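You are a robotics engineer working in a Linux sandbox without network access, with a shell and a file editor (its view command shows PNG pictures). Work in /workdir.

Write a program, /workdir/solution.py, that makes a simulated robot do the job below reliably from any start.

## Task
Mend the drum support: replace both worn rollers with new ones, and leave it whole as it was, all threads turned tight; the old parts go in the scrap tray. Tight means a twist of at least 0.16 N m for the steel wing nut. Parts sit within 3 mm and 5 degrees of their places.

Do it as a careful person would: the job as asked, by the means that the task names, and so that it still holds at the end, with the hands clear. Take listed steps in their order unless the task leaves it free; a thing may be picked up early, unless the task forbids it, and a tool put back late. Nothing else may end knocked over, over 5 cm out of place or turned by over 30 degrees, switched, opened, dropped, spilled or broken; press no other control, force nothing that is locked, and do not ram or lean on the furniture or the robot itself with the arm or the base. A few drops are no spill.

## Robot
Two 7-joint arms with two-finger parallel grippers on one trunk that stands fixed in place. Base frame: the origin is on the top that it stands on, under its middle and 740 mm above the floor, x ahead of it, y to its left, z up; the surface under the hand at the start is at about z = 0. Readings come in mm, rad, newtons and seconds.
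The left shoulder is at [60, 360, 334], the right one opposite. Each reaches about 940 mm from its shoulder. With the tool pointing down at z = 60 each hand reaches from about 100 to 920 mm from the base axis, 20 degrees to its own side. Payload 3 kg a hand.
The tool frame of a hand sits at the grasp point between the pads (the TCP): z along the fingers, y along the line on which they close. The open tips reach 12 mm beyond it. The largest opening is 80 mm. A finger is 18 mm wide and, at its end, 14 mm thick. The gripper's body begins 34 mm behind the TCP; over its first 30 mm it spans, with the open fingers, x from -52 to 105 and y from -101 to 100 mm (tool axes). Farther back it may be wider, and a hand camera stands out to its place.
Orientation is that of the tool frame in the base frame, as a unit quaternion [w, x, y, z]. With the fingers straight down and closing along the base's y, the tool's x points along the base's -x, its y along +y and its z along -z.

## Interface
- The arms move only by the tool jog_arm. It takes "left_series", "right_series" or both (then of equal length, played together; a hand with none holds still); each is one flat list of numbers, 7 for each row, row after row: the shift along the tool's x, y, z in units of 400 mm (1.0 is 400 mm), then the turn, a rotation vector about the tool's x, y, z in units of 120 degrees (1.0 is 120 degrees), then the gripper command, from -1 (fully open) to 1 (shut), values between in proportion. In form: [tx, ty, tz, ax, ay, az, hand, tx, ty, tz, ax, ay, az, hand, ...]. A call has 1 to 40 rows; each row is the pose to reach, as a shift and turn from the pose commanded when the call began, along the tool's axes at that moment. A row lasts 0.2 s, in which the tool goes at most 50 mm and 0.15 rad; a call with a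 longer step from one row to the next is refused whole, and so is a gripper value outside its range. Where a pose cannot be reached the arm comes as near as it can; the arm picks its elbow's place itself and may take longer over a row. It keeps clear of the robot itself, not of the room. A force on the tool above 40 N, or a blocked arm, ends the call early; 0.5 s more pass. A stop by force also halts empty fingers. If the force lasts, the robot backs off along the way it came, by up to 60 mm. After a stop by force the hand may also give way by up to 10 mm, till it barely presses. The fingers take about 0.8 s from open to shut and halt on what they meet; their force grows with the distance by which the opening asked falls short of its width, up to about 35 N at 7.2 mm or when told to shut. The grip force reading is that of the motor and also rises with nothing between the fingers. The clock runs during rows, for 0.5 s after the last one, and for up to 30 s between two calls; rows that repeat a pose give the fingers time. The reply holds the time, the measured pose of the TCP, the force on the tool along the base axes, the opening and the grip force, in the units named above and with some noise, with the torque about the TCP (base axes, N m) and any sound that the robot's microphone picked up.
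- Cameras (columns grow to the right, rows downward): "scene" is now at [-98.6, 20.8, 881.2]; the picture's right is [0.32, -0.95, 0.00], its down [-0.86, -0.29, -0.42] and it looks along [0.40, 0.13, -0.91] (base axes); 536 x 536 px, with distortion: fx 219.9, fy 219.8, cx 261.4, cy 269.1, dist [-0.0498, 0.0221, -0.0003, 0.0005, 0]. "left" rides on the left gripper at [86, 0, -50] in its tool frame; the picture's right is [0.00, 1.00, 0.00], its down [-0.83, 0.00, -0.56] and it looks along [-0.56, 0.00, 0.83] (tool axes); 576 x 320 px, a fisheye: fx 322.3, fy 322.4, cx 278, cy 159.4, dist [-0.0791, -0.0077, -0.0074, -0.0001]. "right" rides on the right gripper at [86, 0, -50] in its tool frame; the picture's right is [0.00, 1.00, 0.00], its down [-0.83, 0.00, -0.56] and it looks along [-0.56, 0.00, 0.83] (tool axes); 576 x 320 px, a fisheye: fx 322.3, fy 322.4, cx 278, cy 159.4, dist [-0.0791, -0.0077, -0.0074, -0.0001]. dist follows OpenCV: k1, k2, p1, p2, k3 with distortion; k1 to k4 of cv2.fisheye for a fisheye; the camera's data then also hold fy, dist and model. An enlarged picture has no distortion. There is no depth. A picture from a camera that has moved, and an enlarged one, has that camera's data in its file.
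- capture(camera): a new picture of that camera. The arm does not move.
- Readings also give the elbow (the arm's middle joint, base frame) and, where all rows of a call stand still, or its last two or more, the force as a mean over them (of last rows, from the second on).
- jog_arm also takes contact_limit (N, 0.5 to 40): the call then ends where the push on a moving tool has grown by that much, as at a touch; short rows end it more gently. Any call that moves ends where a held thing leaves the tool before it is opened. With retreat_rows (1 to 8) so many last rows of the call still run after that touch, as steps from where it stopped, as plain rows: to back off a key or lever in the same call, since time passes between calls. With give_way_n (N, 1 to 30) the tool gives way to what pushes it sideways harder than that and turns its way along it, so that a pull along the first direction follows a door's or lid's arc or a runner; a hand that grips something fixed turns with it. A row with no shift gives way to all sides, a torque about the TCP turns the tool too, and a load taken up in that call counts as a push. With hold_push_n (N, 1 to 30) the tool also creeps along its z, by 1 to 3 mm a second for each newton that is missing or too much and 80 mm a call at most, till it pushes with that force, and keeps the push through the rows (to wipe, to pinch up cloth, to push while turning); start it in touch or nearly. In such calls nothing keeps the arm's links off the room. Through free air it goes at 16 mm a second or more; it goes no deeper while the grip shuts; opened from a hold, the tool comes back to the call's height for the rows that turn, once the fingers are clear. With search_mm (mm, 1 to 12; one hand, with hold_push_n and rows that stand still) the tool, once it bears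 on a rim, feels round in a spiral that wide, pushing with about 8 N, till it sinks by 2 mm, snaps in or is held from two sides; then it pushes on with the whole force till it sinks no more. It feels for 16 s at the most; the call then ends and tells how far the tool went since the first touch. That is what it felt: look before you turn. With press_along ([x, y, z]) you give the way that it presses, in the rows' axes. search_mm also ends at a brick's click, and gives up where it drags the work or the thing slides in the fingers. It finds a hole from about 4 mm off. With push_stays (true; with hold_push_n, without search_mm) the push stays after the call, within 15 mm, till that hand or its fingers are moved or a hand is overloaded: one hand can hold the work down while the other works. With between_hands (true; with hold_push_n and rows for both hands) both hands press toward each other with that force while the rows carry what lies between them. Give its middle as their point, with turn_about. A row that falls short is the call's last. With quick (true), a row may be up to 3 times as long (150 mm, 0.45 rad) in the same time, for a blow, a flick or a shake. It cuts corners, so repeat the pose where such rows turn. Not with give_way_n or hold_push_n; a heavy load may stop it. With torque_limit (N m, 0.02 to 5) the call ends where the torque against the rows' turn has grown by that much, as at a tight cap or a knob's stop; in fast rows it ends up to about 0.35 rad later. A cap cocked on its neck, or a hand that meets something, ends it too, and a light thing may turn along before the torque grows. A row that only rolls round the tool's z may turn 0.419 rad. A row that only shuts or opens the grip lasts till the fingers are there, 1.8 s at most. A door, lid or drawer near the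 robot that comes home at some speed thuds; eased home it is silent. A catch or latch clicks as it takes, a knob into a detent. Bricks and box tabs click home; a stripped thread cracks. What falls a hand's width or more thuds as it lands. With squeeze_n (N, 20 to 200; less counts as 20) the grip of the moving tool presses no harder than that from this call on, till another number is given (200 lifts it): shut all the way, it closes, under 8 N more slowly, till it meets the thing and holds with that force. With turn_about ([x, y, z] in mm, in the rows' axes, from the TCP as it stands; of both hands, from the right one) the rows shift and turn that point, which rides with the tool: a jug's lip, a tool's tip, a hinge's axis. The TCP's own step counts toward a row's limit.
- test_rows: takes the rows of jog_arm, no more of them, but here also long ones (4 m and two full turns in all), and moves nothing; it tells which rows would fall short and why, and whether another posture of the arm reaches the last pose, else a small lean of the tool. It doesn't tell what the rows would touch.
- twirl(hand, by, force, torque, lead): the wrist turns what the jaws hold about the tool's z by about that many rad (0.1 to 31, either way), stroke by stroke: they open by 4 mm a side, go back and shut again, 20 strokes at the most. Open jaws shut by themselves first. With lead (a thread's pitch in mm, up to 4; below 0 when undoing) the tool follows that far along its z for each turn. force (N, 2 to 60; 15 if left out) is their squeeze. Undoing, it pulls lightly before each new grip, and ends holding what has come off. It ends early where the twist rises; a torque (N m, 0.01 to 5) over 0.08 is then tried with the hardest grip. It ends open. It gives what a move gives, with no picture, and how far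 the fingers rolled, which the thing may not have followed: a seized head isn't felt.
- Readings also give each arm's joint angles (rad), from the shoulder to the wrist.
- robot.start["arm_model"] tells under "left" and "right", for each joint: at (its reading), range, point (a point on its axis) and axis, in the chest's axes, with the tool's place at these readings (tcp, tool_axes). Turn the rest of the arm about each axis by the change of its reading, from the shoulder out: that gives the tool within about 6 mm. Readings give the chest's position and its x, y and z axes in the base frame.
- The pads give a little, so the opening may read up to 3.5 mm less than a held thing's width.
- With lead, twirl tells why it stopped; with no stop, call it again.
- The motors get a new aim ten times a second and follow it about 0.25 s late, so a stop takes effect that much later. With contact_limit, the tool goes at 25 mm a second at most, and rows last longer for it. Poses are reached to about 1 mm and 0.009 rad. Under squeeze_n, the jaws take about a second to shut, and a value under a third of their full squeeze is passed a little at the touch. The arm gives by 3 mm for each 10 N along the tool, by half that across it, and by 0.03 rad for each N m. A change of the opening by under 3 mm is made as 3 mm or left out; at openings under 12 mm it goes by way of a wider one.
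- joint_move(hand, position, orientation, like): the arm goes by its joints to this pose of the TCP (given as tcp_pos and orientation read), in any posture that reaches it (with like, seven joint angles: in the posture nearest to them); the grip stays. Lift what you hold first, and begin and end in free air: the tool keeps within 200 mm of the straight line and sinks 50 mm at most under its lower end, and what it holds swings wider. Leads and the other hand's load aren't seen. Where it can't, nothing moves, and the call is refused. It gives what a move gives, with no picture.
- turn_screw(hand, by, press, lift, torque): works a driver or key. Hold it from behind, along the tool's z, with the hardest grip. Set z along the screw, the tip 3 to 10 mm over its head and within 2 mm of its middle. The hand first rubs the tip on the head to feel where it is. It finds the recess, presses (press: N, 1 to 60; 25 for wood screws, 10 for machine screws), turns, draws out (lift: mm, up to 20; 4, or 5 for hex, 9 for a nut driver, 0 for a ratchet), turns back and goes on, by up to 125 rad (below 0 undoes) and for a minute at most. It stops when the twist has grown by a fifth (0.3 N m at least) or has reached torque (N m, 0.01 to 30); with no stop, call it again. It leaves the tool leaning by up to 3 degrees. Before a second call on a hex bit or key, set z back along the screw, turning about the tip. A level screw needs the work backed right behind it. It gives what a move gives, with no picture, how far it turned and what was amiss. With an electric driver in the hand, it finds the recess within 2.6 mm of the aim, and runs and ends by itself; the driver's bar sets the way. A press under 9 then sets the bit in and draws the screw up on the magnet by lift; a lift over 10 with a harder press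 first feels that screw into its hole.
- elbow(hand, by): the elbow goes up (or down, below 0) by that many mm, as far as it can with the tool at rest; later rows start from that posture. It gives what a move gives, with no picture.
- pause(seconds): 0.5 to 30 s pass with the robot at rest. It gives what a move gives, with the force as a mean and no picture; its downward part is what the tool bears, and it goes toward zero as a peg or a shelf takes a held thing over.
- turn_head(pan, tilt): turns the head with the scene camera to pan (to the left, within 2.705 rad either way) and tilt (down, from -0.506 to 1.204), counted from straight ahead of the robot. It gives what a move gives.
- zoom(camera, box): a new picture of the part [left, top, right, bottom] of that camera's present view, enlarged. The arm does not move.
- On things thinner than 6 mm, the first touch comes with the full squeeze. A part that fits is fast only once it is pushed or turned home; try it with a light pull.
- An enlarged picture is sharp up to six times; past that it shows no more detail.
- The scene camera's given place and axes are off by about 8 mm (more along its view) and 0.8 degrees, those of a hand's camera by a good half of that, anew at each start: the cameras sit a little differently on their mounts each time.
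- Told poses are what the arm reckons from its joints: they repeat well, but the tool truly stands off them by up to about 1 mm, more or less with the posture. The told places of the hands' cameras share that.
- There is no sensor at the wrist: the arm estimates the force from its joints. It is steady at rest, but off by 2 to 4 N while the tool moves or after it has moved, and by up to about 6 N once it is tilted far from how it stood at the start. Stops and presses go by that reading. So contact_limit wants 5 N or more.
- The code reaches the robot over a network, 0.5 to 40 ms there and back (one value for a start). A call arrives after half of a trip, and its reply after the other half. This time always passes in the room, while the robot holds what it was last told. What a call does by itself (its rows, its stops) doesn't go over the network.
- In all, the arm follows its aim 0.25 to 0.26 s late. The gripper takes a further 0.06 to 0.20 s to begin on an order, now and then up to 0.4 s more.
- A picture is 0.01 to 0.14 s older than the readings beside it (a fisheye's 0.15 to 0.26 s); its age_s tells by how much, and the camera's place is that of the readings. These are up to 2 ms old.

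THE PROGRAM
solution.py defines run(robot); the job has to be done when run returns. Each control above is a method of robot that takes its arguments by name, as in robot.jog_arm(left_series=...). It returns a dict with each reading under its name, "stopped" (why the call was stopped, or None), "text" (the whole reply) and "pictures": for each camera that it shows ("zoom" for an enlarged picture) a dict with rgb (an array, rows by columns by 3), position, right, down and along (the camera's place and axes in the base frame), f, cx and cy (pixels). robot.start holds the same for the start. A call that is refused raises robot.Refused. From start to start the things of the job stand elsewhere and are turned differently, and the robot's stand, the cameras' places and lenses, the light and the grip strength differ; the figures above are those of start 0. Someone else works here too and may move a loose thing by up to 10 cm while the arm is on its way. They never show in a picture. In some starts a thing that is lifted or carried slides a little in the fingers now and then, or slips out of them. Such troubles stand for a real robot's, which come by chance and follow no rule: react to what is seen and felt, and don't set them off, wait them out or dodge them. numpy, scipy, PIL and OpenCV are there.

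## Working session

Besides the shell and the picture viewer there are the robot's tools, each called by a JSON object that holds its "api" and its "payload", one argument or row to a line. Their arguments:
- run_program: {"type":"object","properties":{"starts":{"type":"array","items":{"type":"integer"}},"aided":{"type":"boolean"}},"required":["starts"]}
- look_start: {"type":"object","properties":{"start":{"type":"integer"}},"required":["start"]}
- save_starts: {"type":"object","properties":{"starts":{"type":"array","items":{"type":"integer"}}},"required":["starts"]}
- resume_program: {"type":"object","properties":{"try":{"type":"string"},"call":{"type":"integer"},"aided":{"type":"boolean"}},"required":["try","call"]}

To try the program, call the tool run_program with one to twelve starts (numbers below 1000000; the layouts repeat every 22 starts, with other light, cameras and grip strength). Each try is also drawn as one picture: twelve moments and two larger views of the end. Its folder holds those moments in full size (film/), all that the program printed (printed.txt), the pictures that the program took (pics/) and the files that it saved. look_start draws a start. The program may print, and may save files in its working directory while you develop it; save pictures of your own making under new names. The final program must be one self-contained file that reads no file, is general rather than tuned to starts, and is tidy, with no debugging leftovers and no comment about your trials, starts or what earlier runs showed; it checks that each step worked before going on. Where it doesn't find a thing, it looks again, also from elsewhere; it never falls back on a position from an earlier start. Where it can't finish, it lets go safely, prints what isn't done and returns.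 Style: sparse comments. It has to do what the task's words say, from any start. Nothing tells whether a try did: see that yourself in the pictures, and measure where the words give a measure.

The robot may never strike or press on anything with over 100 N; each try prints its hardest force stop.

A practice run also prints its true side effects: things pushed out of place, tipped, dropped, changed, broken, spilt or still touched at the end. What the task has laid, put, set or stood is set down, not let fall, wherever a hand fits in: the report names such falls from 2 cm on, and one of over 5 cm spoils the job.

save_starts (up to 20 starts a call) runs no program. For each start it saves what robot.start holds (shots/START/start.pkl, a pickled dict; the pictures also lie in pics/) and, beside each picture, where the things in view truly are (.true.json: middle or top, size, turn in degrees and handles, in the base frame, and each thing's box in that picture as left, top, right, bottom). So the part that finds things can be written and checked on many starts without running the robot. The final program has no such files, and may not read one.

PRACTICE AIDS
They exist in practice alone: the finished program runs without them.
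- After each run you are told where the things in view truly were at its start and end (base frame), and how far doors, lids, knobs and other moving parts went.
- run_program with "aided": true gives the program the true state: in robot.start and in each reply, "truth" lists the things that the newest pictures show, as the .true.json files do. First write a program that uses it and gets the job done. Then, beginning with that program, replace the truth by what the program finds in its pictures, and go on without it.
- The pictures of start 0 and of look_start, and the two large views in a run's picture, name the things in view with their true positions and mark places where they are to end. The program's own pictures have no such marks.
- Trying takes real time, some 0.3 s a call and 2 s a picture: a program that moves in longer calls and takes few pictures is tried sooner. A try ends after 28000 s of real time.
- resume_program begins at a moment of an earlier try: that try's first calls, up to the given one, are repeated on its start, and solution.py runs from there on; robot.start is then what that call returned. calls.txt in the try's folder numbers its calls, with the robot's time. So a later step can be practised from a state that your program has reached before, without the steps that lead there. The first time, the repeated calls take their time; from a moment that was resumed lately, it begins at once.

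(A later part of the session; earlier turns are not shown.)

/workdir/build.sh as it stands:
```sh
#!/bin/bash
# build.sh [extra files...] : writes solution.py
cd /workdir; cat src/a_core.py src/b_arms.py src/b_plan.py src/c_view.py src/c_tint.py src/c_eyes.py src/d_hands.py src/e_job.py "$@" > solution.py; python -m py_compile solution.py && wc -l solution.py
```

```bash
cd /workdir && cat src/c_view.py src/c_tint.py; cat dev/rep.py dev/trace.py dev/drops.py
```

```text
# ---------------------------------------------------------------- pictures

class View:
    """A picture with its camera, and with the pose and opening of the hand that carried it."""

    def __init__(self, picture, tcp=np.zeros(3), tool=np.eye(3), opening=None):
        self.rgb = np.ascontiguousarray(picture["rgb"])
        self.position = np.array(picture["position"], float)
        self.axes = np.column_stack([picture["right"], picture["down"], picture["along"]])
        self.focus = np.array([picture["f"], picture.get("fy", picture["f"])])
        self.middle = np.array([picture["cx"], picture["cy"]])
        self.model, self.dist = picture.get("model"), picture.get("dist")
        self.tcp, self.tool = np.array(tcp), np.array(tool)
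        self.hand = [] if opening is None else [placed(hand_solid(opening), tcp, tool)]
        self.cache = {}

    def corrected(self, error):
        """The same picture, with the camera shifted and turned along the tool's axes."""
        view = copy.copy(self)
        view.position = self.position + self.tool @ error[:3]
        view.axes = rotation(self.tool @ error[3:]) @ self.axes
        return view

    def project(self, points):
        x, y, z = np.moveaxis((points - self.position) @ self.axes, -1, 0)
        k = self.dist
        if self.model == "fisheye":
            r = np.hypot(x, y) + 1e-9
            t = np.minimum(np.arctan2(r, z), 1.35)
            scale = t * (1 + t ** 2 * (k[0] + t ** 2 * (k[1] + t ** 2 * (k[2] + t ** 2 * k[3])))) / r
        else:
            scale = 1 / np.maximum(z, 1e-3)
            if self.model == "radial":
                r2 = np.minimum((x * x + y * y) * scale ** 2, 9)
                scale = scale * (1 + r2 * (k[0] + r2 * (k[1] + r2 * k[4])))
        return np.stack([x * scale, y * scale], -1) * self.focus + self.middle

    def shows(self, points, solids=(), start=3.0):
        """Which of the points are in the picture and not behind the hand or a solid."""
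        pixels = self.project(points)
        seen = ((pixels > 3) & (pixels < np.array(self.rgb.shape[1::-1]) - 4)).all(-1)
        for solid in (*self.hand, *solids):
            near = points[seen]
            if len(near):
                far = min(np.linalg.norm(near - self.position, axis=1).max() - 45, 320)
                probe = near[0] + unit(self.position - near[0]) * np.arange(0, far, 10)[:, None]
                steps = np.arange(start, far, 3.0)
                close = np.interp(steps, np.arange(0, far, 10), solid(probe)) < np.linalg.norm(near - near[0], axis=1).max() + 15
                if close.any():
                    seen[seen] = unblocked(solid, near, self.position, steps[close])
        return seen

    def scale(self, point):
        """Pixels to the mm at that point."""
        return self.focus[0] / np.linalg.norm(point - self.position)

    def toward(self, point, radius, pitch):
        """A small plain view aimed at the point, with pitch mm to a pixel; and the places that its pixels show."""
        along = unit(point - self.position)
        right = unit(np.cross(self.axes[:, 1], along))
        down, marks = np.cross(along, right), span(radius, pitch)
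        plane = point + marks[:, None, None] * down + marks[:, None] * right
        smooth = cv2.GaussianBlur(self.rgb, (0, 0), max(0.1, 0.4 * pitch * self.scale(point)))
        rgb = cv2.remap(smooth, self.project(plane).astype(np.float32), None, cv2.INTER_LINEAR, borderMode=cv2.BORDER_REPLICATE)
        return View(dict(rgb=rgb, position=self.position, right=right, down=down, along=along, cx=len(marks) // 2,
                         cy=len(marks) // 2, f=np.linalg.norm(point - self.position) / pitch)), plane

    def normals(self, points, tangents):
        """Pixels of edge points, and the directions across the edges there."""
        pixels = self.project(points)
        return pixels, unit(self.project(points + 0.1 * tangents) - pixels)[..., ::-1] * (1, -1)

    def gradients(self, blur):
        """The colour structure tensor, scaled so that a step reads as the square of its log contrast."""
        blur = 0.7 * 1.5 ** max(0, round(math.log(blur / 0.7, 1.5)))
        if blur not in self.cache:
            image = cv2.GaussianBlur(np.log(self.rgb.astype(np.float32) + 12), (0, 0), blur)
            gy, gx = np.gradient(image * np.float32(2.5 * math.hypot(blur, 0.8)), axis=(0, 1))
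            self.cache[blur] = np.dstack([gx * gx, gx * gy, gy * gy]).reshape(*image.shape, 3).mean(-1)
        return self.cache[blur]


def sample(image, pixels):
    flat = pixels.reshape(-1, 2).astype(np.float32)
    values = cv2.remap(image, np.resize(flat, (len(flat) // 1024 + 1, 1024, 2)), None, cv2.INTER_LINEAR)
    return values.reshape(-1, *image.shape[2:])[:len(flat)].reshape(pixels.shape[:-1] + image.shape[2:])


def edge_response(tensor, normals):
    """The contrast across edges with these normals, and from 0 to 1 how much each looks like an edge."""
    x, y = normals[..., 0], normals[..., 1]
    across = np.maximum(tensor[..., 0] * x * x + 2 * tensor[..., 1] * x * y + tensor[..., 2] * y * y, 0)
    along = np.maximum(tensor[..., 0] + tensor[..., 2] - across, 0)
    return np.sqrt(across), across / (across + 5 * along + 0.08 ** 2)


# ---------------------------------------------------------------- laying shapes on the edges in pictures

def edge_maps(view, point, radius, pitch, solids):
    """A small view toward the point, and for eight directions how near each of its pixels is to such an edge."""
    small, plane = view.toward(point, radius, pitch)
    tensor = small.gradients(0.7)
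    pixels = grid(*[np.arange(len(plane))] * 2)[:, ::-1].reshape(*plane.shape[:2], 2)
    seen = view.shows(plane[::3, ::3].reshape(-1, 3), solids, start=16).reshape(plane[::3, ::3].shape[:2])
    seen = cv2.resize(seen.astype(np.uint8), plane.shape[:2], interpolation=cv2.INTER_NEAREST) > 0
    maps = []
    for normal in heading(np.arange(8) * PI / 8)[:, :2]:
        size, sure = edge_response(tensor, normal)
        size = size.astype(np.float32)
        ridge = (size >= sample(size, pixels + normal)) & (size >= sample(size, pixels - normal))
        near = cv2.GaussianBlur(cv2.dilate((sure * ridge).astype(np.float32), np.ones((3, 3))), (0, 0), 0.9)
        maps.append(np.where(seen, near - 0.5 * cv2.GaussianBlur(near, (0, 0), 5), 0.2))
    return small, np.array(maps, np.float32)


def search(views, shape, turns, centre, shifts, pitch, solids=()):
    """How well the shape matches with each of the turns and its middle at each of the shifts from centre."""
    scores = np.zeros((len(turns), len(shifts)))
    rows = np.vstack([shifts.T, np.ones(len(shifts))]).astype(np.float32)
    for view in views:
        small, maps = edge_maps(view, centre, 1.15 * shape.radius + np.linalg.norm(shifts, axis=1).max(), pitch, solids)
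        points, seen = shape.edges((view.position - centre) @ turns + shape.middle)
        points = centre + (points - shape.middle) @ turns.swapaxes(1, 2)
        pixels, normals = small.normals(points, shape.tangents @ turns.swapaxes(1, 2))
        layers = np.round(np.arctan2(normals[..., 1], normals[..., 0]) * 8 / PI).astype(np.int32) % 8
        slopes = np.stack([small.project(points + step) - pixels for step in np.eye(3)] + [pixels + 0.5], -1).astype(np.float32)
        side = maps.shape[1]
        for i in range(len(turns)):
            u, v = np.clip(slopes[i, seen[i]].swapaxes(0, 1) @ rows, 0, side - 1).astype(np.int32)
            scores[i] += maps.take((layers[i, seen[i], None] * side + v) * side + u).sum(0) / (seen[i].sum() + 10)
    return scores / len(views)


def seen_edges(view, shape, axes, place, solids):
    """The edge points of a shape that the view shows, and their tangents, in the shape's own frame."""
    points, seen = (value[0] for value in shape.edges((view.position - place)[None] @ axes))
    seen[seen] = view.shows(place + points[seen] @ axes.T, solids)
    return points[seen], shape.tangents[seen]


def nearest_edges(view, points, tangents, reach):
    """For each point: its pixel, its normal, how far along that the picture has an edge, and how surely."""
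    pixels, normals = view.normals(points, tangents)
    length = max(reach * view.scale(points.mean(0)), 1.5)
    steps = np.linspace(-1, 1, 25)
    trail = pixels[:, None] + normals[:, None] * length * steps[:, None]
    size, sure = edge_response(sample(view.gradients(length / 7), trail), normals[:, None])
    before, here, after = size[:, :-2], size[:, 1:-1], size[:, 2:]
    sure = sure[:, 1:-1] * ((here >= before) & (here > after))
    best = np.arange(len(points)), (sure * here ** 0.3 * np.exp(-2 * steps[1:-1] ** 2)).argmax(1)
    peak = (after - before)[best] / np.maximum(2 * (2 * here - before - after)[best], 1e-9)
    return pixels, normals, length * (steps[1:-1][best[1]] + np.clip(peak, -1, 1) / 12), sure[best]


def fit_edges(sightings, spread, reaches, solids=(), start=None):
    """Find the parameters that lay shapes on the edges in pictures, and a score from 0 to 1.

    sightings(parameters) lists (view, shape, axes, place); the parameters are 0, give or take spread.
    """
    spread = np.array(spread, float)
    found = np.zeros(len(spread)) if start is None else start
    for reach in reaches:
        nudged = [sightings(found + 0.001 * step) for step in np.diag(spread)]
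        slopes, errors, weights = [], [], []
        for i, (view, shape, axes, place) in enumerate(sightings(found)):
            points, tangents = seen_edges(view, shape, axes, place, solids)
            if len(points) < 5:
                continue
            world = place + points @ axes.T
            pixels, normals, error, sure = nearest_edges(view, world, tangents @ axes.T, reach)
            moved = np.array([other.project(at + points @ turned.T) for other, _, turned, at in (each[i] for each in nudged)])
            slopes.append(((moved - pixels) * normals).sum(-1).T / 0.001 / view.scale(world.mean(0)))
            errors.append(error / view.scale(world.mean(0)))
            weights.append(sure)
        if not slopes:
            return found, 0.0
        slopes, errors, weights = np.vstack(slopes), np.concatenate(errors), np.concatenate(weights)
        step = np.zeros(len(spread))
        for tolerance in (0.8, 0.5, 0.3, 0.2):
            weighted = slopes.T * weights / ((errors - slopes @ step) ** 2 + (tolerance * reach) ** 2) / 4
            step = np.linalg.solve(weighted @ slopes + np.eye(len(step)), weighted @ errors - found / spread)
        found = found + step * spread
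    miss = (errors - slopes @ step) / (0.5 * reaches[-1])
    return found, float((weights * np.exp(-miss ** 2)).sum() / (len(miss) + 20))


def match(views, shape, turns, centre, shifts, spread, solids=(), pitch=1.0, tries=3, frame=np.eye(3), finest=1.0):
    """Search for a shape and refine the best matches. A list of (score, axes, place), best first.

    spread is the play of its middle and of its turn along the frame's axes.
    """
    scores = search(views, shape, turns, centre, shifts, pitch, solids)
    results = []
    for _ in range(tries):
        i, j = np.unravel_index(scores.argmax(), scores.shape)
        alike = np.linalg.norm(turns - turns[i], axis=(1, 2)) < 0.55
        scores[np.ix_(alike, np.linalg.norm(shifts - shifts[j], axis=1) < 5 * pitch)] = -1

        def sightings(change):
            axes = rotation(frame @ change[3:]) @ turns[i]
            place = centre + shifts[j] + frame @ change[:3] - axes @ shape.middle
            return [(view, shape, axes, place) for view in views]
        change, score = fit_edges(sightings, spread, np.geomspace(3 * pitch, finest, 5), solids)
        results.append((score, *sightings(change)[0][2:]))
        if scores.max() < 0:
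            break
    return sorted(results, key=lambda result: -result[0])


def calibrate(sights, support):
    """From views of the support's ends, each (view, post): where it stands, the camera's error, and a score."""
    stack = stack_shape()
    spread = np.array([20, 20, 0.05, 6, 6, 6, 0.008, 0.008, 0.008])

    def sightings(found):
        true = Support(support.centre[:2] + found[:2], support.yaw + found[2])
        return [(view.corrected(found[3:]), stack, spin(true.yaw + PI * (1 - post)), true.post(post)) for view, post in sights]

    def apparent(view, axes, place):
        return (place + stack.middle - view.position) @ view.axes
    seen = []
    for view, _, axes, place in sightings(np.zeros(9)):
        shifts = grid(span(30, 2.5), span(30, 2.5), [0]) + grid([0], [0], span(12, 6))[:, None] @ view.axes.T
        turns = spin(span(0.1, 0.05)) @ axes
        _, axes, place = match([view], stack, turns, place + stack.middle, shifts.reshape(-1, 3), [5, 5, 5, 0.01, 0.01, 0.05], pitch=1.3)[0]
        seen.append(apparent(view, axes, place))

    def misses(found):
        now = [apparent(view, axes, place) for view, _, axes, place in sightings(found)]
        return np.concatenate([((np.array(now) - seen) * (1, 1, 0.5)).ravel(), found / spread])
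    first = least_squares(misses, np.zeros(9), loss="soft_l1", x_scale=spread).x
    found, score = fit_edges(sightings, spread, (2.5, 2, 1.5, 1.2, 1.2), start=first)
    return Support(support.centre[:2] + found[:2], support.yaw + found[2]), found[3:], score


def any_turns(kind):
    """Turns that cover every way in which a small part can lie."""
    count = 130
    z = 1 - (np.arange(count) + 0.5) / count * (1 if kind.round else 2)
    angles = np.column_stack([np.arange(count) * 2.39996, np.arccos(z), np.zeros(count)])
    turns = Rotation.from_euler("ZYZ", angles).as_matrix()
    return turns if kind.round else (turns[:, None] @ spin(np.arange(9) * PI / 9)).reshape(-1, 3, 3)


# ---------------------------------------------------------------- finding things by their colours

# Bounds on log red/green, log blue/green and log green, each counted from the table's own.
TINTS = dict(table=[(-0.1, 0.075), (-0.12, 0.11), (-9, 9)], brown=[(0.19, 0.48), (-0.25, 0.09), (-1.3, 0.45)],
             brass=[(0.03, 0.6), (-9, -0.3), (-9, 9)], black=[(0.03, 0.3), (0.0, 0.4), (-9, -0.65)],
             cream=[(0.08, 0.24), (0.02, 0.2), (0.0, 9)], blue=[(-9, 0.03), (0.3, 9), (-9, 9)],
             red=[(0.5, 9), (-9, 9), (-9, 9)], steel=[(0.03, 0.22), (0.09, 0.33), (-0.9, 9)],
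             paper=[(0.06, 0.26), (0.05, 0.3), (-0.25, 9)])


def chroma(rgb):
    red, green, blue = np.moveaxis(np.log(cv2.GaussianBlur(rgb.astype(np.float32), (0, 0), 0.8) + 4), -1, 0)
    return np.dstack([red - green, blue - green, green])


def table_colour(rgb, share=0.02):
    """The chroma of the green table top, if it fills that share of the picture."""
    colours = chroma(rgb).reshape(-1, 3)
    green = ((colours > (-0.4, -9, 3.5)) & (colours < (-0.02, -0.1, 9))).all(1)
    return np.median(colours[green], 0) if green.mean() > share else None


def tint(view, name):
    """From 0 to 1, how much each pixel has that tint; with a leading minus, how much it lacks it."""
< truncated lines 271-276 >
...  margin = (np.minimum(colours - low, high - colours) / (0.05, 0.06, 0.2)).min(-1)
            view.cache[name] = np.clip(0.5 + margin, 0, 1).astype(np.float32)
    return view.cache[name]


def tint_at(views, name, points):
    return np.max([sample(tint(view, name), view.project(points)) for view in views], 0)


def rate(views, swatches, places, yaws):
    """How well swatches, each a tint and its points, fit at each of the places with each of the yaws."""
    turns = spin(yaws).swapaxes(1, 2)
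    return np.mean([tint_at(views, name, places[:, None, None] + points @ turns).mean(-1) for name, points in swatches], 0)


def locate(views, swatches, places, yaws):
    """The best fit of the swatches near any of the places and yaws: score, place and yaw."""
    yaws = np.array(yaws, float)
    if len(places) > 1500:
        places = places[np.argsort(-rate(views, swatches[:1], places, yaws[:1])[:, 0])[:1500]]
    for pitch in (4, 2, 1, 0):
        scores = rate(views, swatches, places, yaws)
        weights = np.exp((scores - scores.max()) / 0.004) if pitch < 2 else scores == scores.max()
        i, j = np.unravel_index(scores.argmax(), scores.shape)
        weights = weights * (flat_distance(places, places[i]) < 15)[:, None] * (np.abs(yaws - yaws[j]) < 0.2)
        place, yaw = np.average(places, 0, weights.sum(1)), np.average(yaws, 0, weights.sum(0))
        places = place + grid(span(3, 1), span(3, 1), [0]) * pitch
        yaws = yaw + span(3 if len(yaws) > 1 else 0, 1) * pitch * 0.008
    return scores.max(), place, yaw


def ring(radius, z, count=12):
    return heading(np.arange(count) * 2 * PI / count) * radius + UP * z


def outline(x, y, z):
    return np.vstack([grid(np.linspace(-x, x, 9)[1:-1], [-y, y], [z]), grid([-x, x], np.linspace(-y, y, 7)[1:-1], [z])])


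SUPPORT_SWATCHES = [
    ("blue", grid([-6, 6], [0], [88])), ("blue", grid(np.linspace(-70, 70, 8), [-8, 8], [81])),
    ("-blue", grid(np.linspace(-70, 70, 8), [-21, 21], [81])), ("red", ring(6, 56, 4) + (0, 45, 0)),
    ("brown", np.vstack([ring(22, 50)[[2, 3, 4, 8, 9, 10]] + (x, 0, 0) for x in (-HALF_SPAN, HALF_SPAN)])),
    ("-table", outline(124, 49, PLATE_TOP) + (0, 17, 0)), ("table", outline(138, 63, 10) + (0, 17, 0))]
TRAY_SWATCHES = [("red", ring(25, 20, 6)), ("red", outline(83, 53, Tray.RIM)), ("-red", outline(93, 63, Tray.RIM))]
ROLLER_SWATCHES = [("black", ring(25, 22)), ("cream", ring(11, 29)), ("table", ring(40, 15))]
LEAFLET_SWATCHES = [
    ("-table", ring(5, 5, 3)), ("paper", on_sheet(np.linspace(-190, 190, 9), [6])),
    ("paper", on_sheet([-203, 203], np.linspace(15, 285, 6))), ("table", on_sheet(np.linspace(-190, 190, 9), [0]) - (0, 10, 0)),
    ("table", on_sheet([-222, 222], np.linspace(0, 120, 5))), ("paper", on_sheet(np.linspace(-150, 150, 4), [60, 130, 200, 280]))]


def table_top(views):
    """Rows of x, y, bare radius and distance from the table's edge, for places on the table."""
    xs, ys = np.arange(-200, 900, 4.0), np.arange(-800, 800, 4.0)
    plane = grid(xs, ys, [0]).reshape(len(xs), len(ys), 3)
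    bare = (cv2.GaussianBlur(tint_at(views, "table", plane), (0, 0), 1) > 0.5).astype(np.uint8)
    count, labels, sizes, _ = cv2.connectedComponentsWithStats(cv2.morphologyEx(bare, cv2.MORPH_OPEN, np.ones((5, 5))))
    if count < 2:
        raise Trouble("the table is not to be seen")
    bare = (labels == 1 + sizes[1:, 4].argmax()).astype(np.uint8)
    hull = cv2.fillConvexPoly(np.zeros_like(bare), cv2.convexHull(cv2.findNonZero(bare)), 1)
    hull[[0, -1]] = hull[:, [0, -1]] = 0
    rooms = [4 * cv2.distanceTransform(mask, cv2.DIST_L2, 5) for mask in (bare, hull)]
    ground = np.dstack([plane[..., :2], *rooms])[::4, ::4].reshape(-1, 4)
    return ground[ground[:, 3] > 0]


def evidence(view, kind, known):
    """Where the picture has the tint of that kind, leaving out the known things, each given by its points."""
    image = tint(view, kind.tint).copy()
    if kind.tint == "steel":
        xx, xy, yy = np.moveaxis(cv2.GaussianBlur(view.gradients(0.7), (0, 0), 4), -1, 0)
        corners = np.sqrt(np.maximum((xx + yy) / 2 - np.hypot((xx - yy) / 2, xy), 0))
        image *= corners / (corners + 0.05)
    for points in known:
        if ((points - view.position) @ view.axes[:, 2]).min() > 20:
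            hull = cv2.convexHull(view.project(points).clip(-2000, 2000).round().astype(np.int32))
            cv2.fillConvexPoly(image, hull, 0)
            cv2.polylines(image, [hull], True, 0, 4)
    return image


def tinted(views, kind, axes, place, solids):
    """The share of a part in that pose that shows the tint of its kind."""
    points = place + kind.shape.core() @ axes.T
    values = np.concatenate([sample(tint(view, kind.tint), view.project(points))[view.shows(points, solids)] for view in views])
    return values.sum() / (len(values) + 1)


def suspects(views, kind, places, known, solids):
    """Of the places, those where the views show something of that kind's tint; likeliest first."""
    size = 2.5 if kind.lean else 1.0
    probes = np.vstack([np.eye(3), -np.eye(3), np.zeros(3)]) * (4, 4, 3) * size
    votes = np.array([sample(evidence(view, kind, known), view.project(places[:, None] + probes)).mean(1) for view in views])
    total, found = votes.sum(0), []
    while len(found) < 60 and total.max() > 0.1:
        i = total.argmax()
        total[np.linalg.norm(places - places[i], axis=1) < 14 * size] = 0
        seen = np.array([view.shows(places[i, None], solids, start=14)[0] for view in views])
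        found.append((np.sqrt(votes[seen, i]).sum() / (seen.sum() + 0.7) + 0.1 * (places[i, 2] < 24), i))
    return [(score, places[i]) for score, i in sorted(found, reverse=True) if score > 0.3]


def lie_of_bar(views, start, known):
    """The middle, yaw and pitch of the line near start along which the views show the tie bar's blue."""
    images = [cv2.GaussianBlur(evidence(view, BAR, known), (0, 0), 5 * view.scale(start)) - 0.3 for view in views]
    random = np.random.default_rng(0)
    best, spread = np.array([*start, 0, 0]), np.array([60, 60, 25, 2, 0.3])
    for _ in range(14):
        guesses = best + spread * random.normal(size=(4000, 5))
        along = heading(guesses[:, 3]) * np.cos(guesses[:, 4:]) + UP * np.sin(guesses[:, 4:])
        points = guesses[:, None, :3] + along[:, None] * np.linspace(-108, 108, 19)[:, None]
        scores = sum(sample(image, view.project(points)) for view, image in zip(views, images)).sum(1)
        guesses = guesses[np.argsort(np.maximum(-points[..., 2].min(1), 0) - scores)[:40]]
        best, misses = guesses[0], guesses - guesses[0]
        misses[:, 3] = wrap(misses[:, 3], PI)
        spread = 1.3 * np.sqrt((misses ** 2).mean(0))
    return best[:3], best[3], best[4]
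import sys,json,re,glob,os,numpy as np
def report(run,verbose=False):
    T=open(run+'/trace.txt').read().split('\n'); out=[]; lows={}
    def low(k,v): lows[k]=min(lows.get(k,9),v)
    for t in T:
        w=t.split()
        if not w: continue
        if w[0]=='spot' and w[2]=='True': low('spot',float(w[3]))
        elif w[0]=='held': low('held',float(w[2]))
        elif w[0]=='tray' and w[2]=='True': low('tray',float(w[3]))
        elif w[0]=='whole' and w[2]=='True': low('whole',float(w[3]))
        elif w[0]=='calibrate': low('cal',float(w[-1]))
        elif w[0]=='lower':
            if abs(float(w[2]))>2.0: out.append(t)
        elif w[0]=='tight':
            if not 80.4<float(w[-1])<81.3: out.append(t)
        elif w[0] in('locate','closed','nut','torque') or 'Next:' in t and not re.search('find|stand',t) or 'it sank' in t or 'is mended' in t: pass
        elif w[0]=='examine' and not verbose: pass
        else: out.append(t)
    moved=[]
    if os.path.exists(run+'/log.json'):
        first={}
        for l in json.load(open(run+'/log.json')):
            for t in l['truth'] or []:
                if t['name'] in('scrap tray','drum support leaflet','idler pulley') and 'centre' in t:
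                    c=np.array(t['centre']); f=first.setdefault(t['name'],c)
                    if np.linalg.norm(c-f)>2.5: moved.append((l['n'],t['name'],(c-f).tolist())); first[t['name']]=c
    print('==',run,lows,'MOVED '+str(moved) if moved else '')
    for t in out: print('   ',t.strip()[:170])
if __name__=='__main__':
    for p in sys.argv[1:]:
        if p!='-v':
            for run in sorted(glob.glob(f'runs/{p}*'),key=lambda r:(r[:8],int(r.split('start')[1]))): report(run,'-v' in sys.argv)


# ================================================================ practice tracing
import json, pickle, time as _time
LOG, _STATE = [], {}
NAMES = {"wing nut": "steel wing nut", "tie bar": "tie bar", "sleeve": "spacer sleeve", "worn roller": "worn roller", "new roller": "new roller"}
_log = open('trace.txt', 'w')
def say(*a):
    print(*a, file=_log, flush=True)
def R(x, n=1):
    return np.round(np.asarray(x, float), n).tolist()

class Spy:
    def __init__(self, robot):
        self._r, self.start, self.Refused, self.n, self.truth, self.pics = robot, robot.start, robot.Refused, 0, {}, 0
    def __getattr__(self, name):
        f = getattr(self._r, name)
        def call(**k):
            self.n += 1
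            try:
                r = f(**k)
            except self.Refused as e:
                say('  REFUSED', self.n, name, e); raise
            if r.get('truth'): self.truth = r['truth']
            elif r.get('pictures'): self.truth = []
            if r.get('stopped') and not ("on the row's line" in r['stopped'] or 'torque grew' in r['stopped']): say('  stop', self.n, r['stopped'][:150])
            if name == 'test_rows' and 'fall short' in r['text']: say('  test', self.n, r['text'][:160])
            for line in r.get('text', '').split('\n'):
                if any(w in line for w in ('sound', 'heard', 'thud', 'crack', 'click')): say('  SOUND', self.n, line[:120])
            if 'torque_limit' in k and r.get('stopped'): say('  torque', r['left_wrist_torque'][2], r['right_wrist_torque'][2], r['stopped'][:18])
            return r
        return call

def truth_of(kind, near):
    T = [t for t in (SPY.truth or []) if t['name'] == NAMES[kind.name] and 'centre' in t]
    return min(T, key=lambda t: np.linalg.norm(np.array(t['centre']) - near), default=None)

def versus(part):
    t = truth_of(part.kind, part.centre)
    own = f"{R(part.centre)} tilt {math.degrees(math.acos(min(1, part.axes[2, 2]))):.0f}"
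    return own + (f" err {R(part.centre - t['centre'])} true tilt {t['tilt']}" if t else '')

def wrap_method(cls, name, after):
    f = cls.__dict__[name]; static = isinstance(f, staticmethod); f = f.__func__ if static else f
    def g(*a, **k):
        r = f(*a, **k); after(r, *a, **k); return r
    setattr(cls, name, staticmethod(g) if static else g)

def wrap_function(name, after):
    f = globals()[name]
    def g(*a, **k):
        r = f(*a, **k); after(r, *a, **k); return r
    globals()[name] = g

def _view(r, self, picture, arm):
    if 'SPY' in globals() and hasattr(self, 'first'):
        LOG.append(dict(n=SPY.n, arm=arm and arm.name, tcp=arm and arm.tcp.tolist(), axes=arm and arm.axes.tolist(), width=arm and arm.width, error=self.errors.get(arm, np.zeros(6)).tolist(), truth=SPY.truth))
        json.dump(LOG, open('log.json', 'w'))
wrap_method(Cameras, 'view', _view)
wrap_function('locate', lambda r, views, sw, *a: say('  locate', sw[0][0], round(r[0], 2), R(r[1][:2], 0), round(math.degrees(r[2]))))
wrap_function('calibrate', lambda r, *a: say('  calibrate', SPY.n, R(r[0].centre), R(r[1][:3]), R(np.degrees(r[1][3:]), 2), round(r[2], 2)))
wrap_function('match', lambda r, *a, **k: _STATE.update(score=round(r[0][0], 2)))
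wrap_function('tinted', lambda r, *a, **k: _STATE.update(tint=round(float(r), 2)))
wrap_function('fit_edges', lambda r, *a, **k: _STATE.update(edges=round(r[1], 2)))
wrap_method(Eyes, 'gauge', lambda r, s, arm: say('  nut yaws', R(np.degrees(wrap(np.array(r) - arm.support.yaw, PI)))))
wrap_method(Eyes, 'spot_tray', lambda r, s, *a: say('  tray', SPY.n, r, _STATE.get('score'), R(s.room.tray.centre[:2]), round(math.degrees(s.room.tray.yaw), 1)))
wrap_method(Eyes, 'spot', lambda r, s, arm, part, play: say('  spot', SPY.n, r, _STATE['score'], _STATE['tint'], versus(part)))
wrap_method(Eyes, 'held', lambda r, s, arm: say('  held', SPY.n, _STATE['score'], R((arm.load.place - arm.aim) @ spin(arm.pose[3]) + UP * arm.load.kind.grip), versus(arm.load)))
wrap_method(Eyes, 'is_bare', lambda r, *a: r or say('  NOT BARE', SPY.n))
wrap_method(Eyes, 'whole', lambda r, *a: say('  whole', SPY.n, r, _STATE['edges'], _STATE['tint']))
wrap_method(Eyes, 'examine', lambda r, s, views, part, c, play, pitch: say('  examine', SPY.n, len(views), R(c, 0), 'credit', round(r[0], 2), R(r[2] + r[1] @ part.kind.shape.middle, 0), 'tilt', round(math.degrees(math.acos(min(1, r[1][2, 2]))))))
wrap_method(Eyes, 'inspect', lambda r, s, part, *a: say('  inspect', SPY.n, r, versus(part), 'post', part.post))
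wrap_method(Hands, 'lower', lambda r, arm, z: say('  lower', SPY.n, round(r, 1)))
wrap_method(Hands, 'close_on', lambda r, s, arm, part, pose, *a: say('  closed', SPY.n, arm.name, R(pose, 2), arm.width))
wrap_method(Hands, 'screw_on', lambda r, s, arm, nut, post: say('  tight at', SPY.n, round(nut.place[2], 2)))
_print, _run = print, run
def print(*a, **k):
    if 'file' in k: return _print(*a, **k)
    say(SPY.n, *a)
    if a[0] != 'Next:': _print(SPY.n, *a)
def run(robot):
    global SPY
    SPY = Spy(robot)
    return (globals().get('experiment') or _run)(SPY)

# ================================================================ practice: let go of carried parts on purpose
DROP_CHANCE, DROP_MOST, DROP_KINDS = 0.3, 5, None
_play, _drops = Arm.play, []
def _dropping_play(self, poses, openings, **options):
    poses = np.array(poses, float)
    rng = _STATE.setdefault('rng', np.random.default_rng(int(abs(SPY.start['left_tcp_pos'][0]) * 10) + 1))
    part = self.load
    rising = part and poses[-1, 2] > self.pose[2] + 15
    going = part and np.linalg.norm(poses[-1, :2] - self.pose[:2]) > 60
    if (rising or going) and not options and np.all(np.array(openings) == 0) and len(_drops) < DROP_MOST \
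            and (DROP_KINDS is None or part.kind.name in DROP_KINDS) and rng.random() < DROP_CHANCE / 2:
        k = int(rng.integers(max(1, len(poses) // 3), len(poses) + 1)) if rising else int(rng.integers(1, min(len(poses), 6) + 1))
        _drops.append(part)
        wide = min(80, self.width + 8)
        say('  DROP', SPY.n, part.kind.name, R(poses[k - 1], 0))
        self.load = None
        _play(self, [*poses[:k], poses[k - 1]], [0] * (k - 1) + [wide] * 2)
        self.load = part
        jog = self.robot.jog_arm
        self.robot.jog_arm = lambda **kw: dict(jog(**kw), stopped='stopped in row 1: the held thing left the tool')
        try:
            return _play(self, [poses[k - 1]], 0)
        finally:
            del self.robot.jog_arm
    return _play(self, poses, openings, **options)
Arm.play = _dropping_play
```

```bash
cd /workdir && ./build.sh dev/trace.py && ls runs | tail -5
```

```text
2202 solution.py
036_start19
037_start19
038_start18
038_start19
038_start20
```

{"api": "run_program", "payload": {
  "starts": [22,23,24,25,26,27],
  "aided": true
}}

```text
start 22: the program ran to its end; ended at 1030 s after 592 calls; force stops 0; side effects: none; picture: runs/039_start22/film.png
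truly, at the start (base frame, mm): new roller middle [149.0, 72.0, 15.0], turned -81.0 degrees; spacer sleeve middle [407.0, 244.0, 67.0], turned -135.0 degrees; new roller middle [124.0, -123.0, 15.0], turned -153.0 degrees; spacer sleeve middle [279.0, 117.0, 67.0], turned -135.0 degrees; tie bar middle [343.0, 180.0, 86.0], turned -135.0 degrees; idler pulley middle [375.0, 148.0, 37.0], turned -135.0 degrees; steel wing nut middle [407.0, 244.0, 92.0], turned -135.0 degrees; steel wing nut middle [279.0, 117.0, 92.0], turned -135.0 degrees; pulley clip middle [375.0, 148.0, 52.0], turned -135.0 degrees; worn roller middle [407.0, 244.0, 43.0], turned -135.0 degrees; worn roller middle [279.0, 117.0, 43.0], turned -135.0 degrees; drum scrap top [457.0, 442.0, 4.0], turned -140.0 degrees; drum support leaflet middle [583.0, 77.0, 133.0], turned -117.0 degrees; scrap tray middle [457.0, 442.0, 18.0], turned -140.0 degrees
truly, at the end (base frame, mm): new roller middle [279.0, 118.0, 43.0], turned -82.0 degrees; spacer sleeve middle [406.0, 243.0, 67.0], turned -158.0 degrees; new roller middle [407.0, 244.0, 43.0], turned -152.0 degrees; spacer sleeve middle [279.0, 117.0, 67.0], turned -152.0 degrees; tie bar middle [343.0, 180.0, 86.0], turned -135.0 degrees; idler pulley middle [375.0, 148.0, 37.0], turned -135.0 degrees; steel wing nut middle [407.0, 244.0, 92.0], turned 44.0 degrees; steel wing nut middle [279.0, 117.0, 92.0], turned -136.0 degrees; pulley clip middle [375.0, 148.0, 52.0], turned -135.0 degrees; worn roller middle [431.0, 418.0, 19.0], turned 112.0 degrees; worn roller middle [479.0, 460.0, 19.0], turned 79.0 degrees; drum scrap top [458.0, 442.0, 4.0], turned -140.0 degrees
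289 Setback: the worn roller is not where it was
590 The drum support is mended.

start 23: the program ran to its end; ended at 989 s after 572 calls; force stops 0; side effects: none; picture: runs/039_start23/film.png
truly, at the start (base frame, mm): new roller middle [268.0, 304.0, 15.0], turned -107.0 degrees; spacer sleeve middle [407.0, 244.0, 67.0], turned -135.0 degrees; new roller middle [254.0, -62.0, 15.0], turned -56.0 degrees; spacer sleeve middle [279.0, 117.0, 67.0], turned -135.0 degrees; tie bar middle [343.0, 180.0, 86.0], turned -135.0 degrees; idler pulley middle [375.0, 148.0, 37.0], turned -135.0 degrees; steel wing nut middle [407.0, 244.0, 92.0], turned -135.0 degrees; steel wing nut middle [279.0, 117.0, 92.0], turned -135.0 degrees; pulley clip middle [375.0, 148.0, 52.0], turned -135.0 degrees; worn roller middle [407.0, 244.0, 43.0], turned -135.0 degrees; worn roller middle [279.0, 117.0, 43.0], turned -135.0 degrees; drum scrap top [654.0, 355.0, 4.0], turned -140.0 degrees; drum support leaflet middle [570.0, 6.0, 133.0], turned -138.0 degrees; scrap tray middle [654.0, 355.0, 18.0], turned -140.0 degrees
truly, at the end (base frame, mm): new roller middle [280.0, 117.0, 43.0], turned -107.0 degrees; spacer sleeve middle [406.0, 244.0, 67.0], turned -130.0 degrees; new roller middle [406.0, 244.0, 43.0], turned -56.0 degrees; spacer sleeve middle [279.0, 117.0, 67.0], turned 172.0 degrees; tie bar middle [342.0, 180.0, 86.0], turned -135.0 degrees; idler pulley middle [375.0, 148.0, 37.0], turned -135.0 degrees; steel wing nut middle [407.0, 244.0, 92.0], turned -136.0 degrees; steel wing nut middle [279.0, 117.0, 92.0], turned -152.0 degrees; pulley clip middle [375.0, 148.0, 52.0], turned -135.0 degrees; worn roller middle [628.0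, 332.0, 19.0], turned -59.0 degrees; worn roller middle [676.0, 374.0, 19.0], turned 39.0 degrees; drum scrap top [654.0, 355.0, 4.0], turned -140.0 degrees
291 Setback: the worn roller does not come up: stopped in row 5 (left hand): the held thing left the tool; the commanded pose is now the measured one
570 The drum support is mended.

start 24: the program ran to its end; ended at 963 s after 557 calls; force stops 0; side effects: none; picture: runs/039_start24/film.png
truly, at the start (base frame, mm): new roller middle [284.0, -68.0, 15.0], turned 16.0 degrees; spacer sleeve middle [407.0, 244.0, 67.0], turned -135.0 degrees; new roller middle [156.0, -51.0, 15.0], turned 126.0 degrees; spacer sleeve middle [279.0, 117.0, 67.0], turned -135.0 degrees; tie bar middle [343.0, 180.0, 86.0], turned -135.0 degrees; idler pulley middle [375.0, 148.0, 37.0], turned -135.0 degrees; steel wing nut middle [407.0, 244.0, 92.0], turned -135.0 degrees; steel wing nut middle [279.0, 117.0, 92.0], turned -135.0 degrees; pulley clip middle [375.0, 148.0, 52.0], turned -135.0 degrees; worn roller middle [407.0, 244.0, 43.0], turned -135.0 degrees; worn roller middle [279.0, 117.0, 43.0], turned -135.0 degrees; drum scrap top [557.0, 375.0, 4.0], turned -122.0 degrees; drum support leaflet middle [586.0, 54.0, 133.0], turned -134.0 degrees; scrap tray middle [557.0, 375.0, 18.0], turned -122.0 degrees
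truly, at the end (base frame, mm): new roller middle [280.0, 116.0, 43.0], turned 16.0 degrees; spacer sleeve middle [407.0, 243.0, 67.0], turned -143.0 degrees; new roller middle [407.0, 243.0, 43.0], turned 126.0 degrees; tie bar middle [343.0, 179.0, 86.0], turned -135.0 degrees; idler pulley middle [375.0, 148.0, 37.0], turned -135.0 degrees; steel wing nut middle [407.0, 244.0, 92.0], turned 178.0 degrees; steel wing nut middle [279.0, 117.0, 92.0], turned -153.0 degrees; pulley clip middle [375.0, 148.0, 52.0], turned -135.0 degrees; worn roller middle [539.0, 343.0, 19.0], turned -138.0 degrees; worn roller middle [573.0, 399.0, 19.0], turned -21.0 degrees; drum scrap top [557.0, 375.0, 4.0], turned -122.0 degrees
555 The drum support is mended.

start 25: the program ran to its end; ended at 978 s after 555 calls; force stops 0; side effects: none; picture: runs/039_start25/film.png
truly, at the start (base frame, mm): new roller middle [438.0, 52.0, 15.0], turned -83.0 degrees; spacer sleeve middle [407.0, 244.0, 67.0], turned -135.0 degrees; new roller middle [231.0, -90.0, 15.0], turned -159.0 degrees; tie bar middle [343.0, 180.0, 86.0], turned -135.0 degrees; idler pulley middle [375.0, 148.0, 37.0], turned -135.0 degrees; steel wing nut middle [407.0, 244.0, 92.0], turned -135.0 degrees; steel wing nut middle [279.0, 117.0, 92.0], turned -135.0 degrees; pulley clip middle [375.0, 148.0, 52.0], turned -135.0 degrees; worn roller middle [407.0, 244.0, 43.0], turned -135.0 degrees; worn roller middle [279.0, 117.0, 43.0], turned -135.0 degrees; drum scrap top [593.0, 438.0, 4.0], turned -139.0 degrees; drum support leaflet middle [591.0, -35.0, 133.0], turned -135.0 degrees; scrap tray middle [593.0, 438.0, 18.0], turned -139.0 degrees
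truly, at the end (base frame, mm): new roller middle [279.0, 117.0, 43.0], turned -127.0 degrees; spacer sleeve middle [406.0, 245.0, 67.0], turned -85.0 degrees; new roller middle [406.0, 243.0, 43.0], turned -159.0 degrees; spacer sleeve middle [279.0, 117.0, 67.0], turned -165.0 degrees; tie bar middle [343.0, 181.0, 86.0], turned -135.0 degrees; idler pulley middle [375.0, 148.0, 37.0], turned -135.0 degrees; steel wing nut middle [407.0, 244.0, 92.0], turned -136.0 degrees; steel wing nut middle [279.0, 117.0, 92.0], turned -137.0 degrees; pulley clip middle [375.0, 148.0, 52.0], turned -135.0 degrees; worn roller middle [568.0, 417.0, 19.0], turned -98.0 degrees; worn roller middle [616.0, 459.0, 19.0], turned -52.0 degrees; drum scrap top [594.0, 438.0, 4.0], turned -139.0 degrees
553 The drum support is mended.

start 26: the program ran to its end; ended at 1059 s after 606 calls; force stops 2, the hardest at 59 N; side effects: none; picture: runs/039_start26/film.png
truly, at the start (base frame, mm): new roller middle [189.0, 201.0, 15.0], turned 37.0 degrees; spacer sleeve middle [442.0, 279.0, 67.0], turned -135.0 degrees; new roller middle [172.0, 4.0, 15.0], turned -77.0 degrees; spacer sleeve middle [315.0, 152.0, 67.0], turned -135.0 degrees; tie bar middle [378.0, 216.0, 86.0], turned -135.0 degrees; idler pulley middle [410.0, 184.0, 37.0], turned -135.0 degrees; steel wing nut middle [442.0, 279.0, 92.0], turned -135.0 degrees; steel wing nut middle [315.0, 152.0, 92.0], turned -135.0 degrees; pulley clip middle [410.0, 184.0, 52.0], turned -135.0 degrees; worn roller middle [442.0, 279.0, 43.0], turned -135.0 degrees; worn roller middle [315.0, 152.0, 43.0], turned -135.0 degrees; drum scrap top [498.0, 437.0, 4.0], turned -102.0 degrees; drum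 support leaflet middle [530.0, -35.0, 133.0], turned -139.0 degrees; scrap tray middle [498.0, 437.0, 18.0], turned -102.0 degrees
truly, at the end (base frame, mm): new roller middle [315.0, 152.0, 43.0], turned 134.0 degrees; spacer sleeve middle [442.0, 279.0, 67.0], turned 142.0 degrees; new roller middle [442.0, 278.0, 43.0], turned -76.0 degrees; tie bar middle [378.0, 215.0, 86.0], turned -135.0 degrees; idler pulley middle [410.0, 184.0, 37.0], turned -135.0 degrees; steel wing nut middle [442.0, 279.0, 92.0], turned -136.0 degrees; steel wing nut middle [315.0, 152.0, 92.0], turned -137.0 degrees; pulley clip middle [410.0, 184.0, 52.0], turned -135.0 degrees; worn roller middle [492.0, 400.0, 19.0], turned -154.0 degrees; worn roller middle [506.0, 466.0, 19.0], turned 27.0 degrees; drum scrap top [498.0, 437.0, 4.0], turned -102.0 degrees
342 Setback: the new roller is not safe in the hand: it has turned in the jaws
603 The drum support is mended.

start 27: the program ran to its end; ended at 951 s after 555 calls; force stops 0; side effects: none; picture: runs/039_start27/film.png
truly, at the start (base frame, mm): new roller middle [171.0, 253.0, 15.0], turned 57.0 degrees; spacer sleeve middle [407.0, 244.0, 67.0], turned -135.0 degrees; new roller middle [134.0, -14.0, 15.0], turned 23.0 degrees; spacer sleeve middle [279.0, 117.0, 67.0], turned -135.0 degrees; tie bar middle [343.0, 180.0, 86.0], turned -135.0 degrees; idler pulley middle [375.0, 148.0, 37.0], turned -135.0 degrees; steel wing nut middle [407.0, 244.0, 92.0], turned -135.0 degrees; steel wing nut middle [279.0, 117.0, 92.0], turned -135.0 degrees; pulley clip middle [375.0, 148.0, 52.0], turned -135.0 degrees; worn roller middle [407.0, 244.0, 43.0], turned -135.0 degrees; worn roller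 middle [279.0, 117.0, 43.0], turned -135.0 degrees; drum scrap top [583.0, 432.0, 4.0], turned -129.0 degrees; drum support leaflet middle [543.0, -1.0, 133.0], turned -133.0 degrees; scrap tray middle [583.0, 432.0, 18.0], turned -129.0 degrees
truly, at the end (base frame, mm): new roller middle [406.0, 245.0, 43.0], turned 34.0 degrees; spacer sleeve middle [407.0, 243.0, 67.0], turned -113.0 degrees; new roller middle [279.0, 116.0, 43.0], turned 22.0 degrees; spacer sleeve middle [279.0, 116.0, 67.0], turned 179.0 degrees; tie bar middle [343.0, 179.0, 86.0], turned -135.0 degrees; idler pulley middle [375.0, 148.0, 37.0], turned -135.0 degrees; steel wing nut middle [407.0, 244.0, 92.0], turned -137.0 degrees; steel wing nut middle [279.0, 117.0, 92.0], turned -136.0 degrees; pulley clip middle [375.0, 148.0, 52.0], turned -135.0 degrees; worn roller middle [562.0, 403.0, 19.0], turned 119.0 degrees; worn roller middle [602.0, 454.0, 19.0], turned 99.0 degrees; drum scrap top [584.0, 432.0, 4.0], turned -129.0 degrees
553 The drum support is mended.
```

```bash
cd /workdir && python dev/rep.py 039
```

```text
== runs/039_start22 {'cal': 0.7, 'tray': 0.59, 'spot': 0.58, 'held': 0.46, 'whole': 0.55} 
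    spot 289 False 0.04 0.0 [648.2, 431.5, 15.0] tilt 0 err [-64.8, -24.5, 0.0] true tilt 0
    289 Setback: the worn roller is not where it was
    290 Next: find the worn roller
    inspect 312 True [713.1, 455.3, 15.0] tilt 0 err [0.1, -0.7, 0.0] true tilt 0 post None
    lower 349 52.5
    lower 376 10.7
    lower 454 5.5
== runs/039_start23 {'cal': 0.7, 'tray': 0.56, 'spot': 0.53, 'held': 0.42, 'whole': 0.51} 
    stop 291 stopped in row 5 (left hand): the held thing left the tool; the commanded pose is now the measured one
    291 Setback: the worn roller does not come up: stopped in row 5 (left hand): the held thing left the tool; the commanded pose is now the measured one
    292 Next: find the worn roller
    inspect 312 True [537.8, 435.5, 15.0] tilt 0 err [-0.2, 1.5, 0.0] true tilt 0 post None
    lower 501 4.7
== runs/039_start24 {'cal': 0.69, 'tray': 0.51, 'spot': 0.52, 'held': 0.43, 'whole': 0.54} 
    test 287 left hand would fall short: row 6 (row 6: the arm would meet the robot's body; short by 87.0 mm and 0.0 rad; no clear posture reaches the last pose from here; i
    test 288 left hand would fall short: row 6 (row 6: the arm would meet the robot's body; short by 87.0 mm and 0.0 rad; no clear posture reaches the last pose from here; i
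    test 289 left hand would fall short: row 6 (row 6: the arm would meet the robot's body; short by 89.0 mm and 0.0 rad; no clear posture reaches the last pose from here; i
    test 290 left hand would fall short: row 6 (row 6: the arm would meet the robot's body; short by 89.0 mm and 0.0 rad; no clear posture reaches the last pose from here; i
    lower 415 5.7
    lower 486 5.3
== runs/039_start25 {'cal': 0.71, 'tray': 0.6, 'spot': 0.56, 'held': 0.45, 'whole': 0.54} 
    lower 324 20.5
== runs/039_start26 {'cal': 0.71, 'tray': 0.58, 'spot': 0.55, 'held': 0.49, 'whole': 0.58} 
    lower 117 2.4
    stop 338 stopped in row 23 (left hand): the held thing left the tool; the commanded pose is now the measured one
    lower 340 28.7
    342 Setback: the new roller is not safe in the hand: it has turned in the jaws
    stop 343 stopped in row 2 (left hand): the force on the tool passed its limit at 44 N (the readings are from after the stop); the commanded pose is now the mea
    stop 344 stopped in row 2 (left hand): the force on the tool passed its limit at 59 N (the readings are from after the stop); the commanded pose is now the mea
    lower 345 65.0
    348 Next: find the new roller
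    inspect 372 True [314.3, 150.6, 42.9] tilt 0 err [0.3, -1.4, -0.1] true tilt 0 post 1
== runs/039_start27 {'cal': 0.7, 'tray': 0.58, 'spot': 0.54, 'held': 0.49, 'whole': 0.52} 
    lower 342 51.5
```

```bash
cd /workdir && sed -n '/fit the new roller/,/fit the sleeve/p' runs/039_start26/trace.txt | head -40; sed -n 328,350p runs/039_start26/calls.txt | cut -c1-420
```

```text
303 Next: fit the new roller
  spot 306 True 0.73 0.86 [172.1, 3.1, 15.0] tilt 0 err [0.1, -0.9, 0.0] true tilt 0
  spot 308 True 0.73 0.8 [171.9, 3.1, 15.0] tilt 0 err [-0.1, -0.9, 0.0] true tilt 0
  closed 311 left [173.74, 2.25, 23.0, -0.42, 0.66] 56.7
  held 316 0.66 [-1.7, -0.2, 0.2] [442.4, 278.0, 127.2] tilt 0 err [0.4, -1.0, 0.2] true tilt 0
  lower 320 -0.1
323 Next: fit the new roller
  spot 326 True 0.74 0.84 [189.5, 200.5, 15.0] tilt 0 err [0.5, -0.5, 0.0] true tilt 0
  spot 328 True 0.73 0.76 [189.5, 200.3, 15.0] tilt 0 err [0.5, -0.7, 0.0] true tilt 0
  closed 331 left [189.47, 198.28, 23.0, -1.6, 0.66] 56.7
  held 336 0.66 [-2.4, 0.0, -0.1] [314.7, 151.5, 126.9] tilt 0 err [0.7, -0.5, -0.1] true tilt 0
  stop 338 stopped in row 23 (left hand): the held thing left the tool; the commanded pose is now the measured one
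  lower 340 28.7
  stop 341 stopped in row 3 (left hand): it sank and bears again, or is held from two sides; the commanded pose is now the measured one
342 Setback: the new roller is not safe in the hand: it has turned in the jaws
  stop 343 stopped in row 2 (left hand): the force on the tool passed its limit at 44 N (the readings are from after the stop); the commanded pose is now the mea
  stop 344 stopped in row 2 (left hand): the force on the tool passed its limit at 59 N (the readings are from after the stop); the commanded pose is now the mea
  lower 345 65.0
348 Next: find the new roller
  examine 361 3 [330.0, 135.0, 35.0] credit 1.4 [314.0, 151.0, 42.0] tilt 1
  examine 361 3 [284.0, 153.0, 42.0] credit 1.4 [314.0, 151.0, 42.0] tilt 1
  examine 361 2 [152.0, -27.0, 20.0] credit 0.08 [124.0, -5.0, 34.0] tilt 48
  examine 361 2 [120.0, -59.0, 20.0] credit 0.26 [107.0, -31.0, 30.0] tilt 44
  examine 361 3 [320.0, 146.0, 84.0] credit 0.25 [319.0, 143.0, 72.0] tilt 78
  examine 361 3 [296.0, 107.0, 20.0] credit 0.18 [298.0, 137.0, 17.0] tilt 44
  examine 372 3 [314.0, 151.0, 42.0] credit 1.93 [314.0, 151.0, 43.0] tilt 0
  inspect 372 True [314.3, 150.6, 42.9] tilt 0 err [0.3, -1.4, -0.1] true tilt 0 post 1
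372 Next: take off the new roller
  closed 377 left [316.25, 149.79, 50.9, -0.68, 0.66] 56.4
  lower 383 -0.3
386 Next: fit the new roller
  spot 389 True 0.66 0.92 [727.0, 252.2, 15.0] tilt 0 err [0.0, -1.8, 0.0] true tilt 0
  spot 391 True 0.73 0.88 [727.2, 252.2, 15.0] tilt 0 err [0.2, -1.8, 0.0] true tilt 0
  closed 394 left [728.05, 254.03, 23.0, 1.15, 0.66] 55.6
  held 398 0.66 [-1.6, -0.1, -0.0] [315.0, 151.5, 127.1] tilt 0 err [-0.0, -1.5, 0.1] true tilt 0
  lower 400 0.7
403 Next: fit the sleeve
328 557.8 s zoom
329 559.3 s jog_arm
330 561.9 s jog_arm
331 563.3 s jog_arm
332 565.5 s jog_arm
333 566.3 s elbow
334 566.4 s test_rows
335 568.1 s jog_arm
336 568.1 s zoom
337 569.4 s jog_arm
338 574.4 s jog_arm
339 575.1 s jog_arm
340 576.2 s jog_arm
341 579.9 s jog_arm
342 580.6 s jog_arm
343 581.5 s jog_arm
344 582.4 s jog_arm
345 583.4 s jog_arm
346 584.7 s jog_arm
347 585.8 s jog_arm
348 586.6 s jog_arm
349 587.5 s elbow
350 587.6 s test_rows
```

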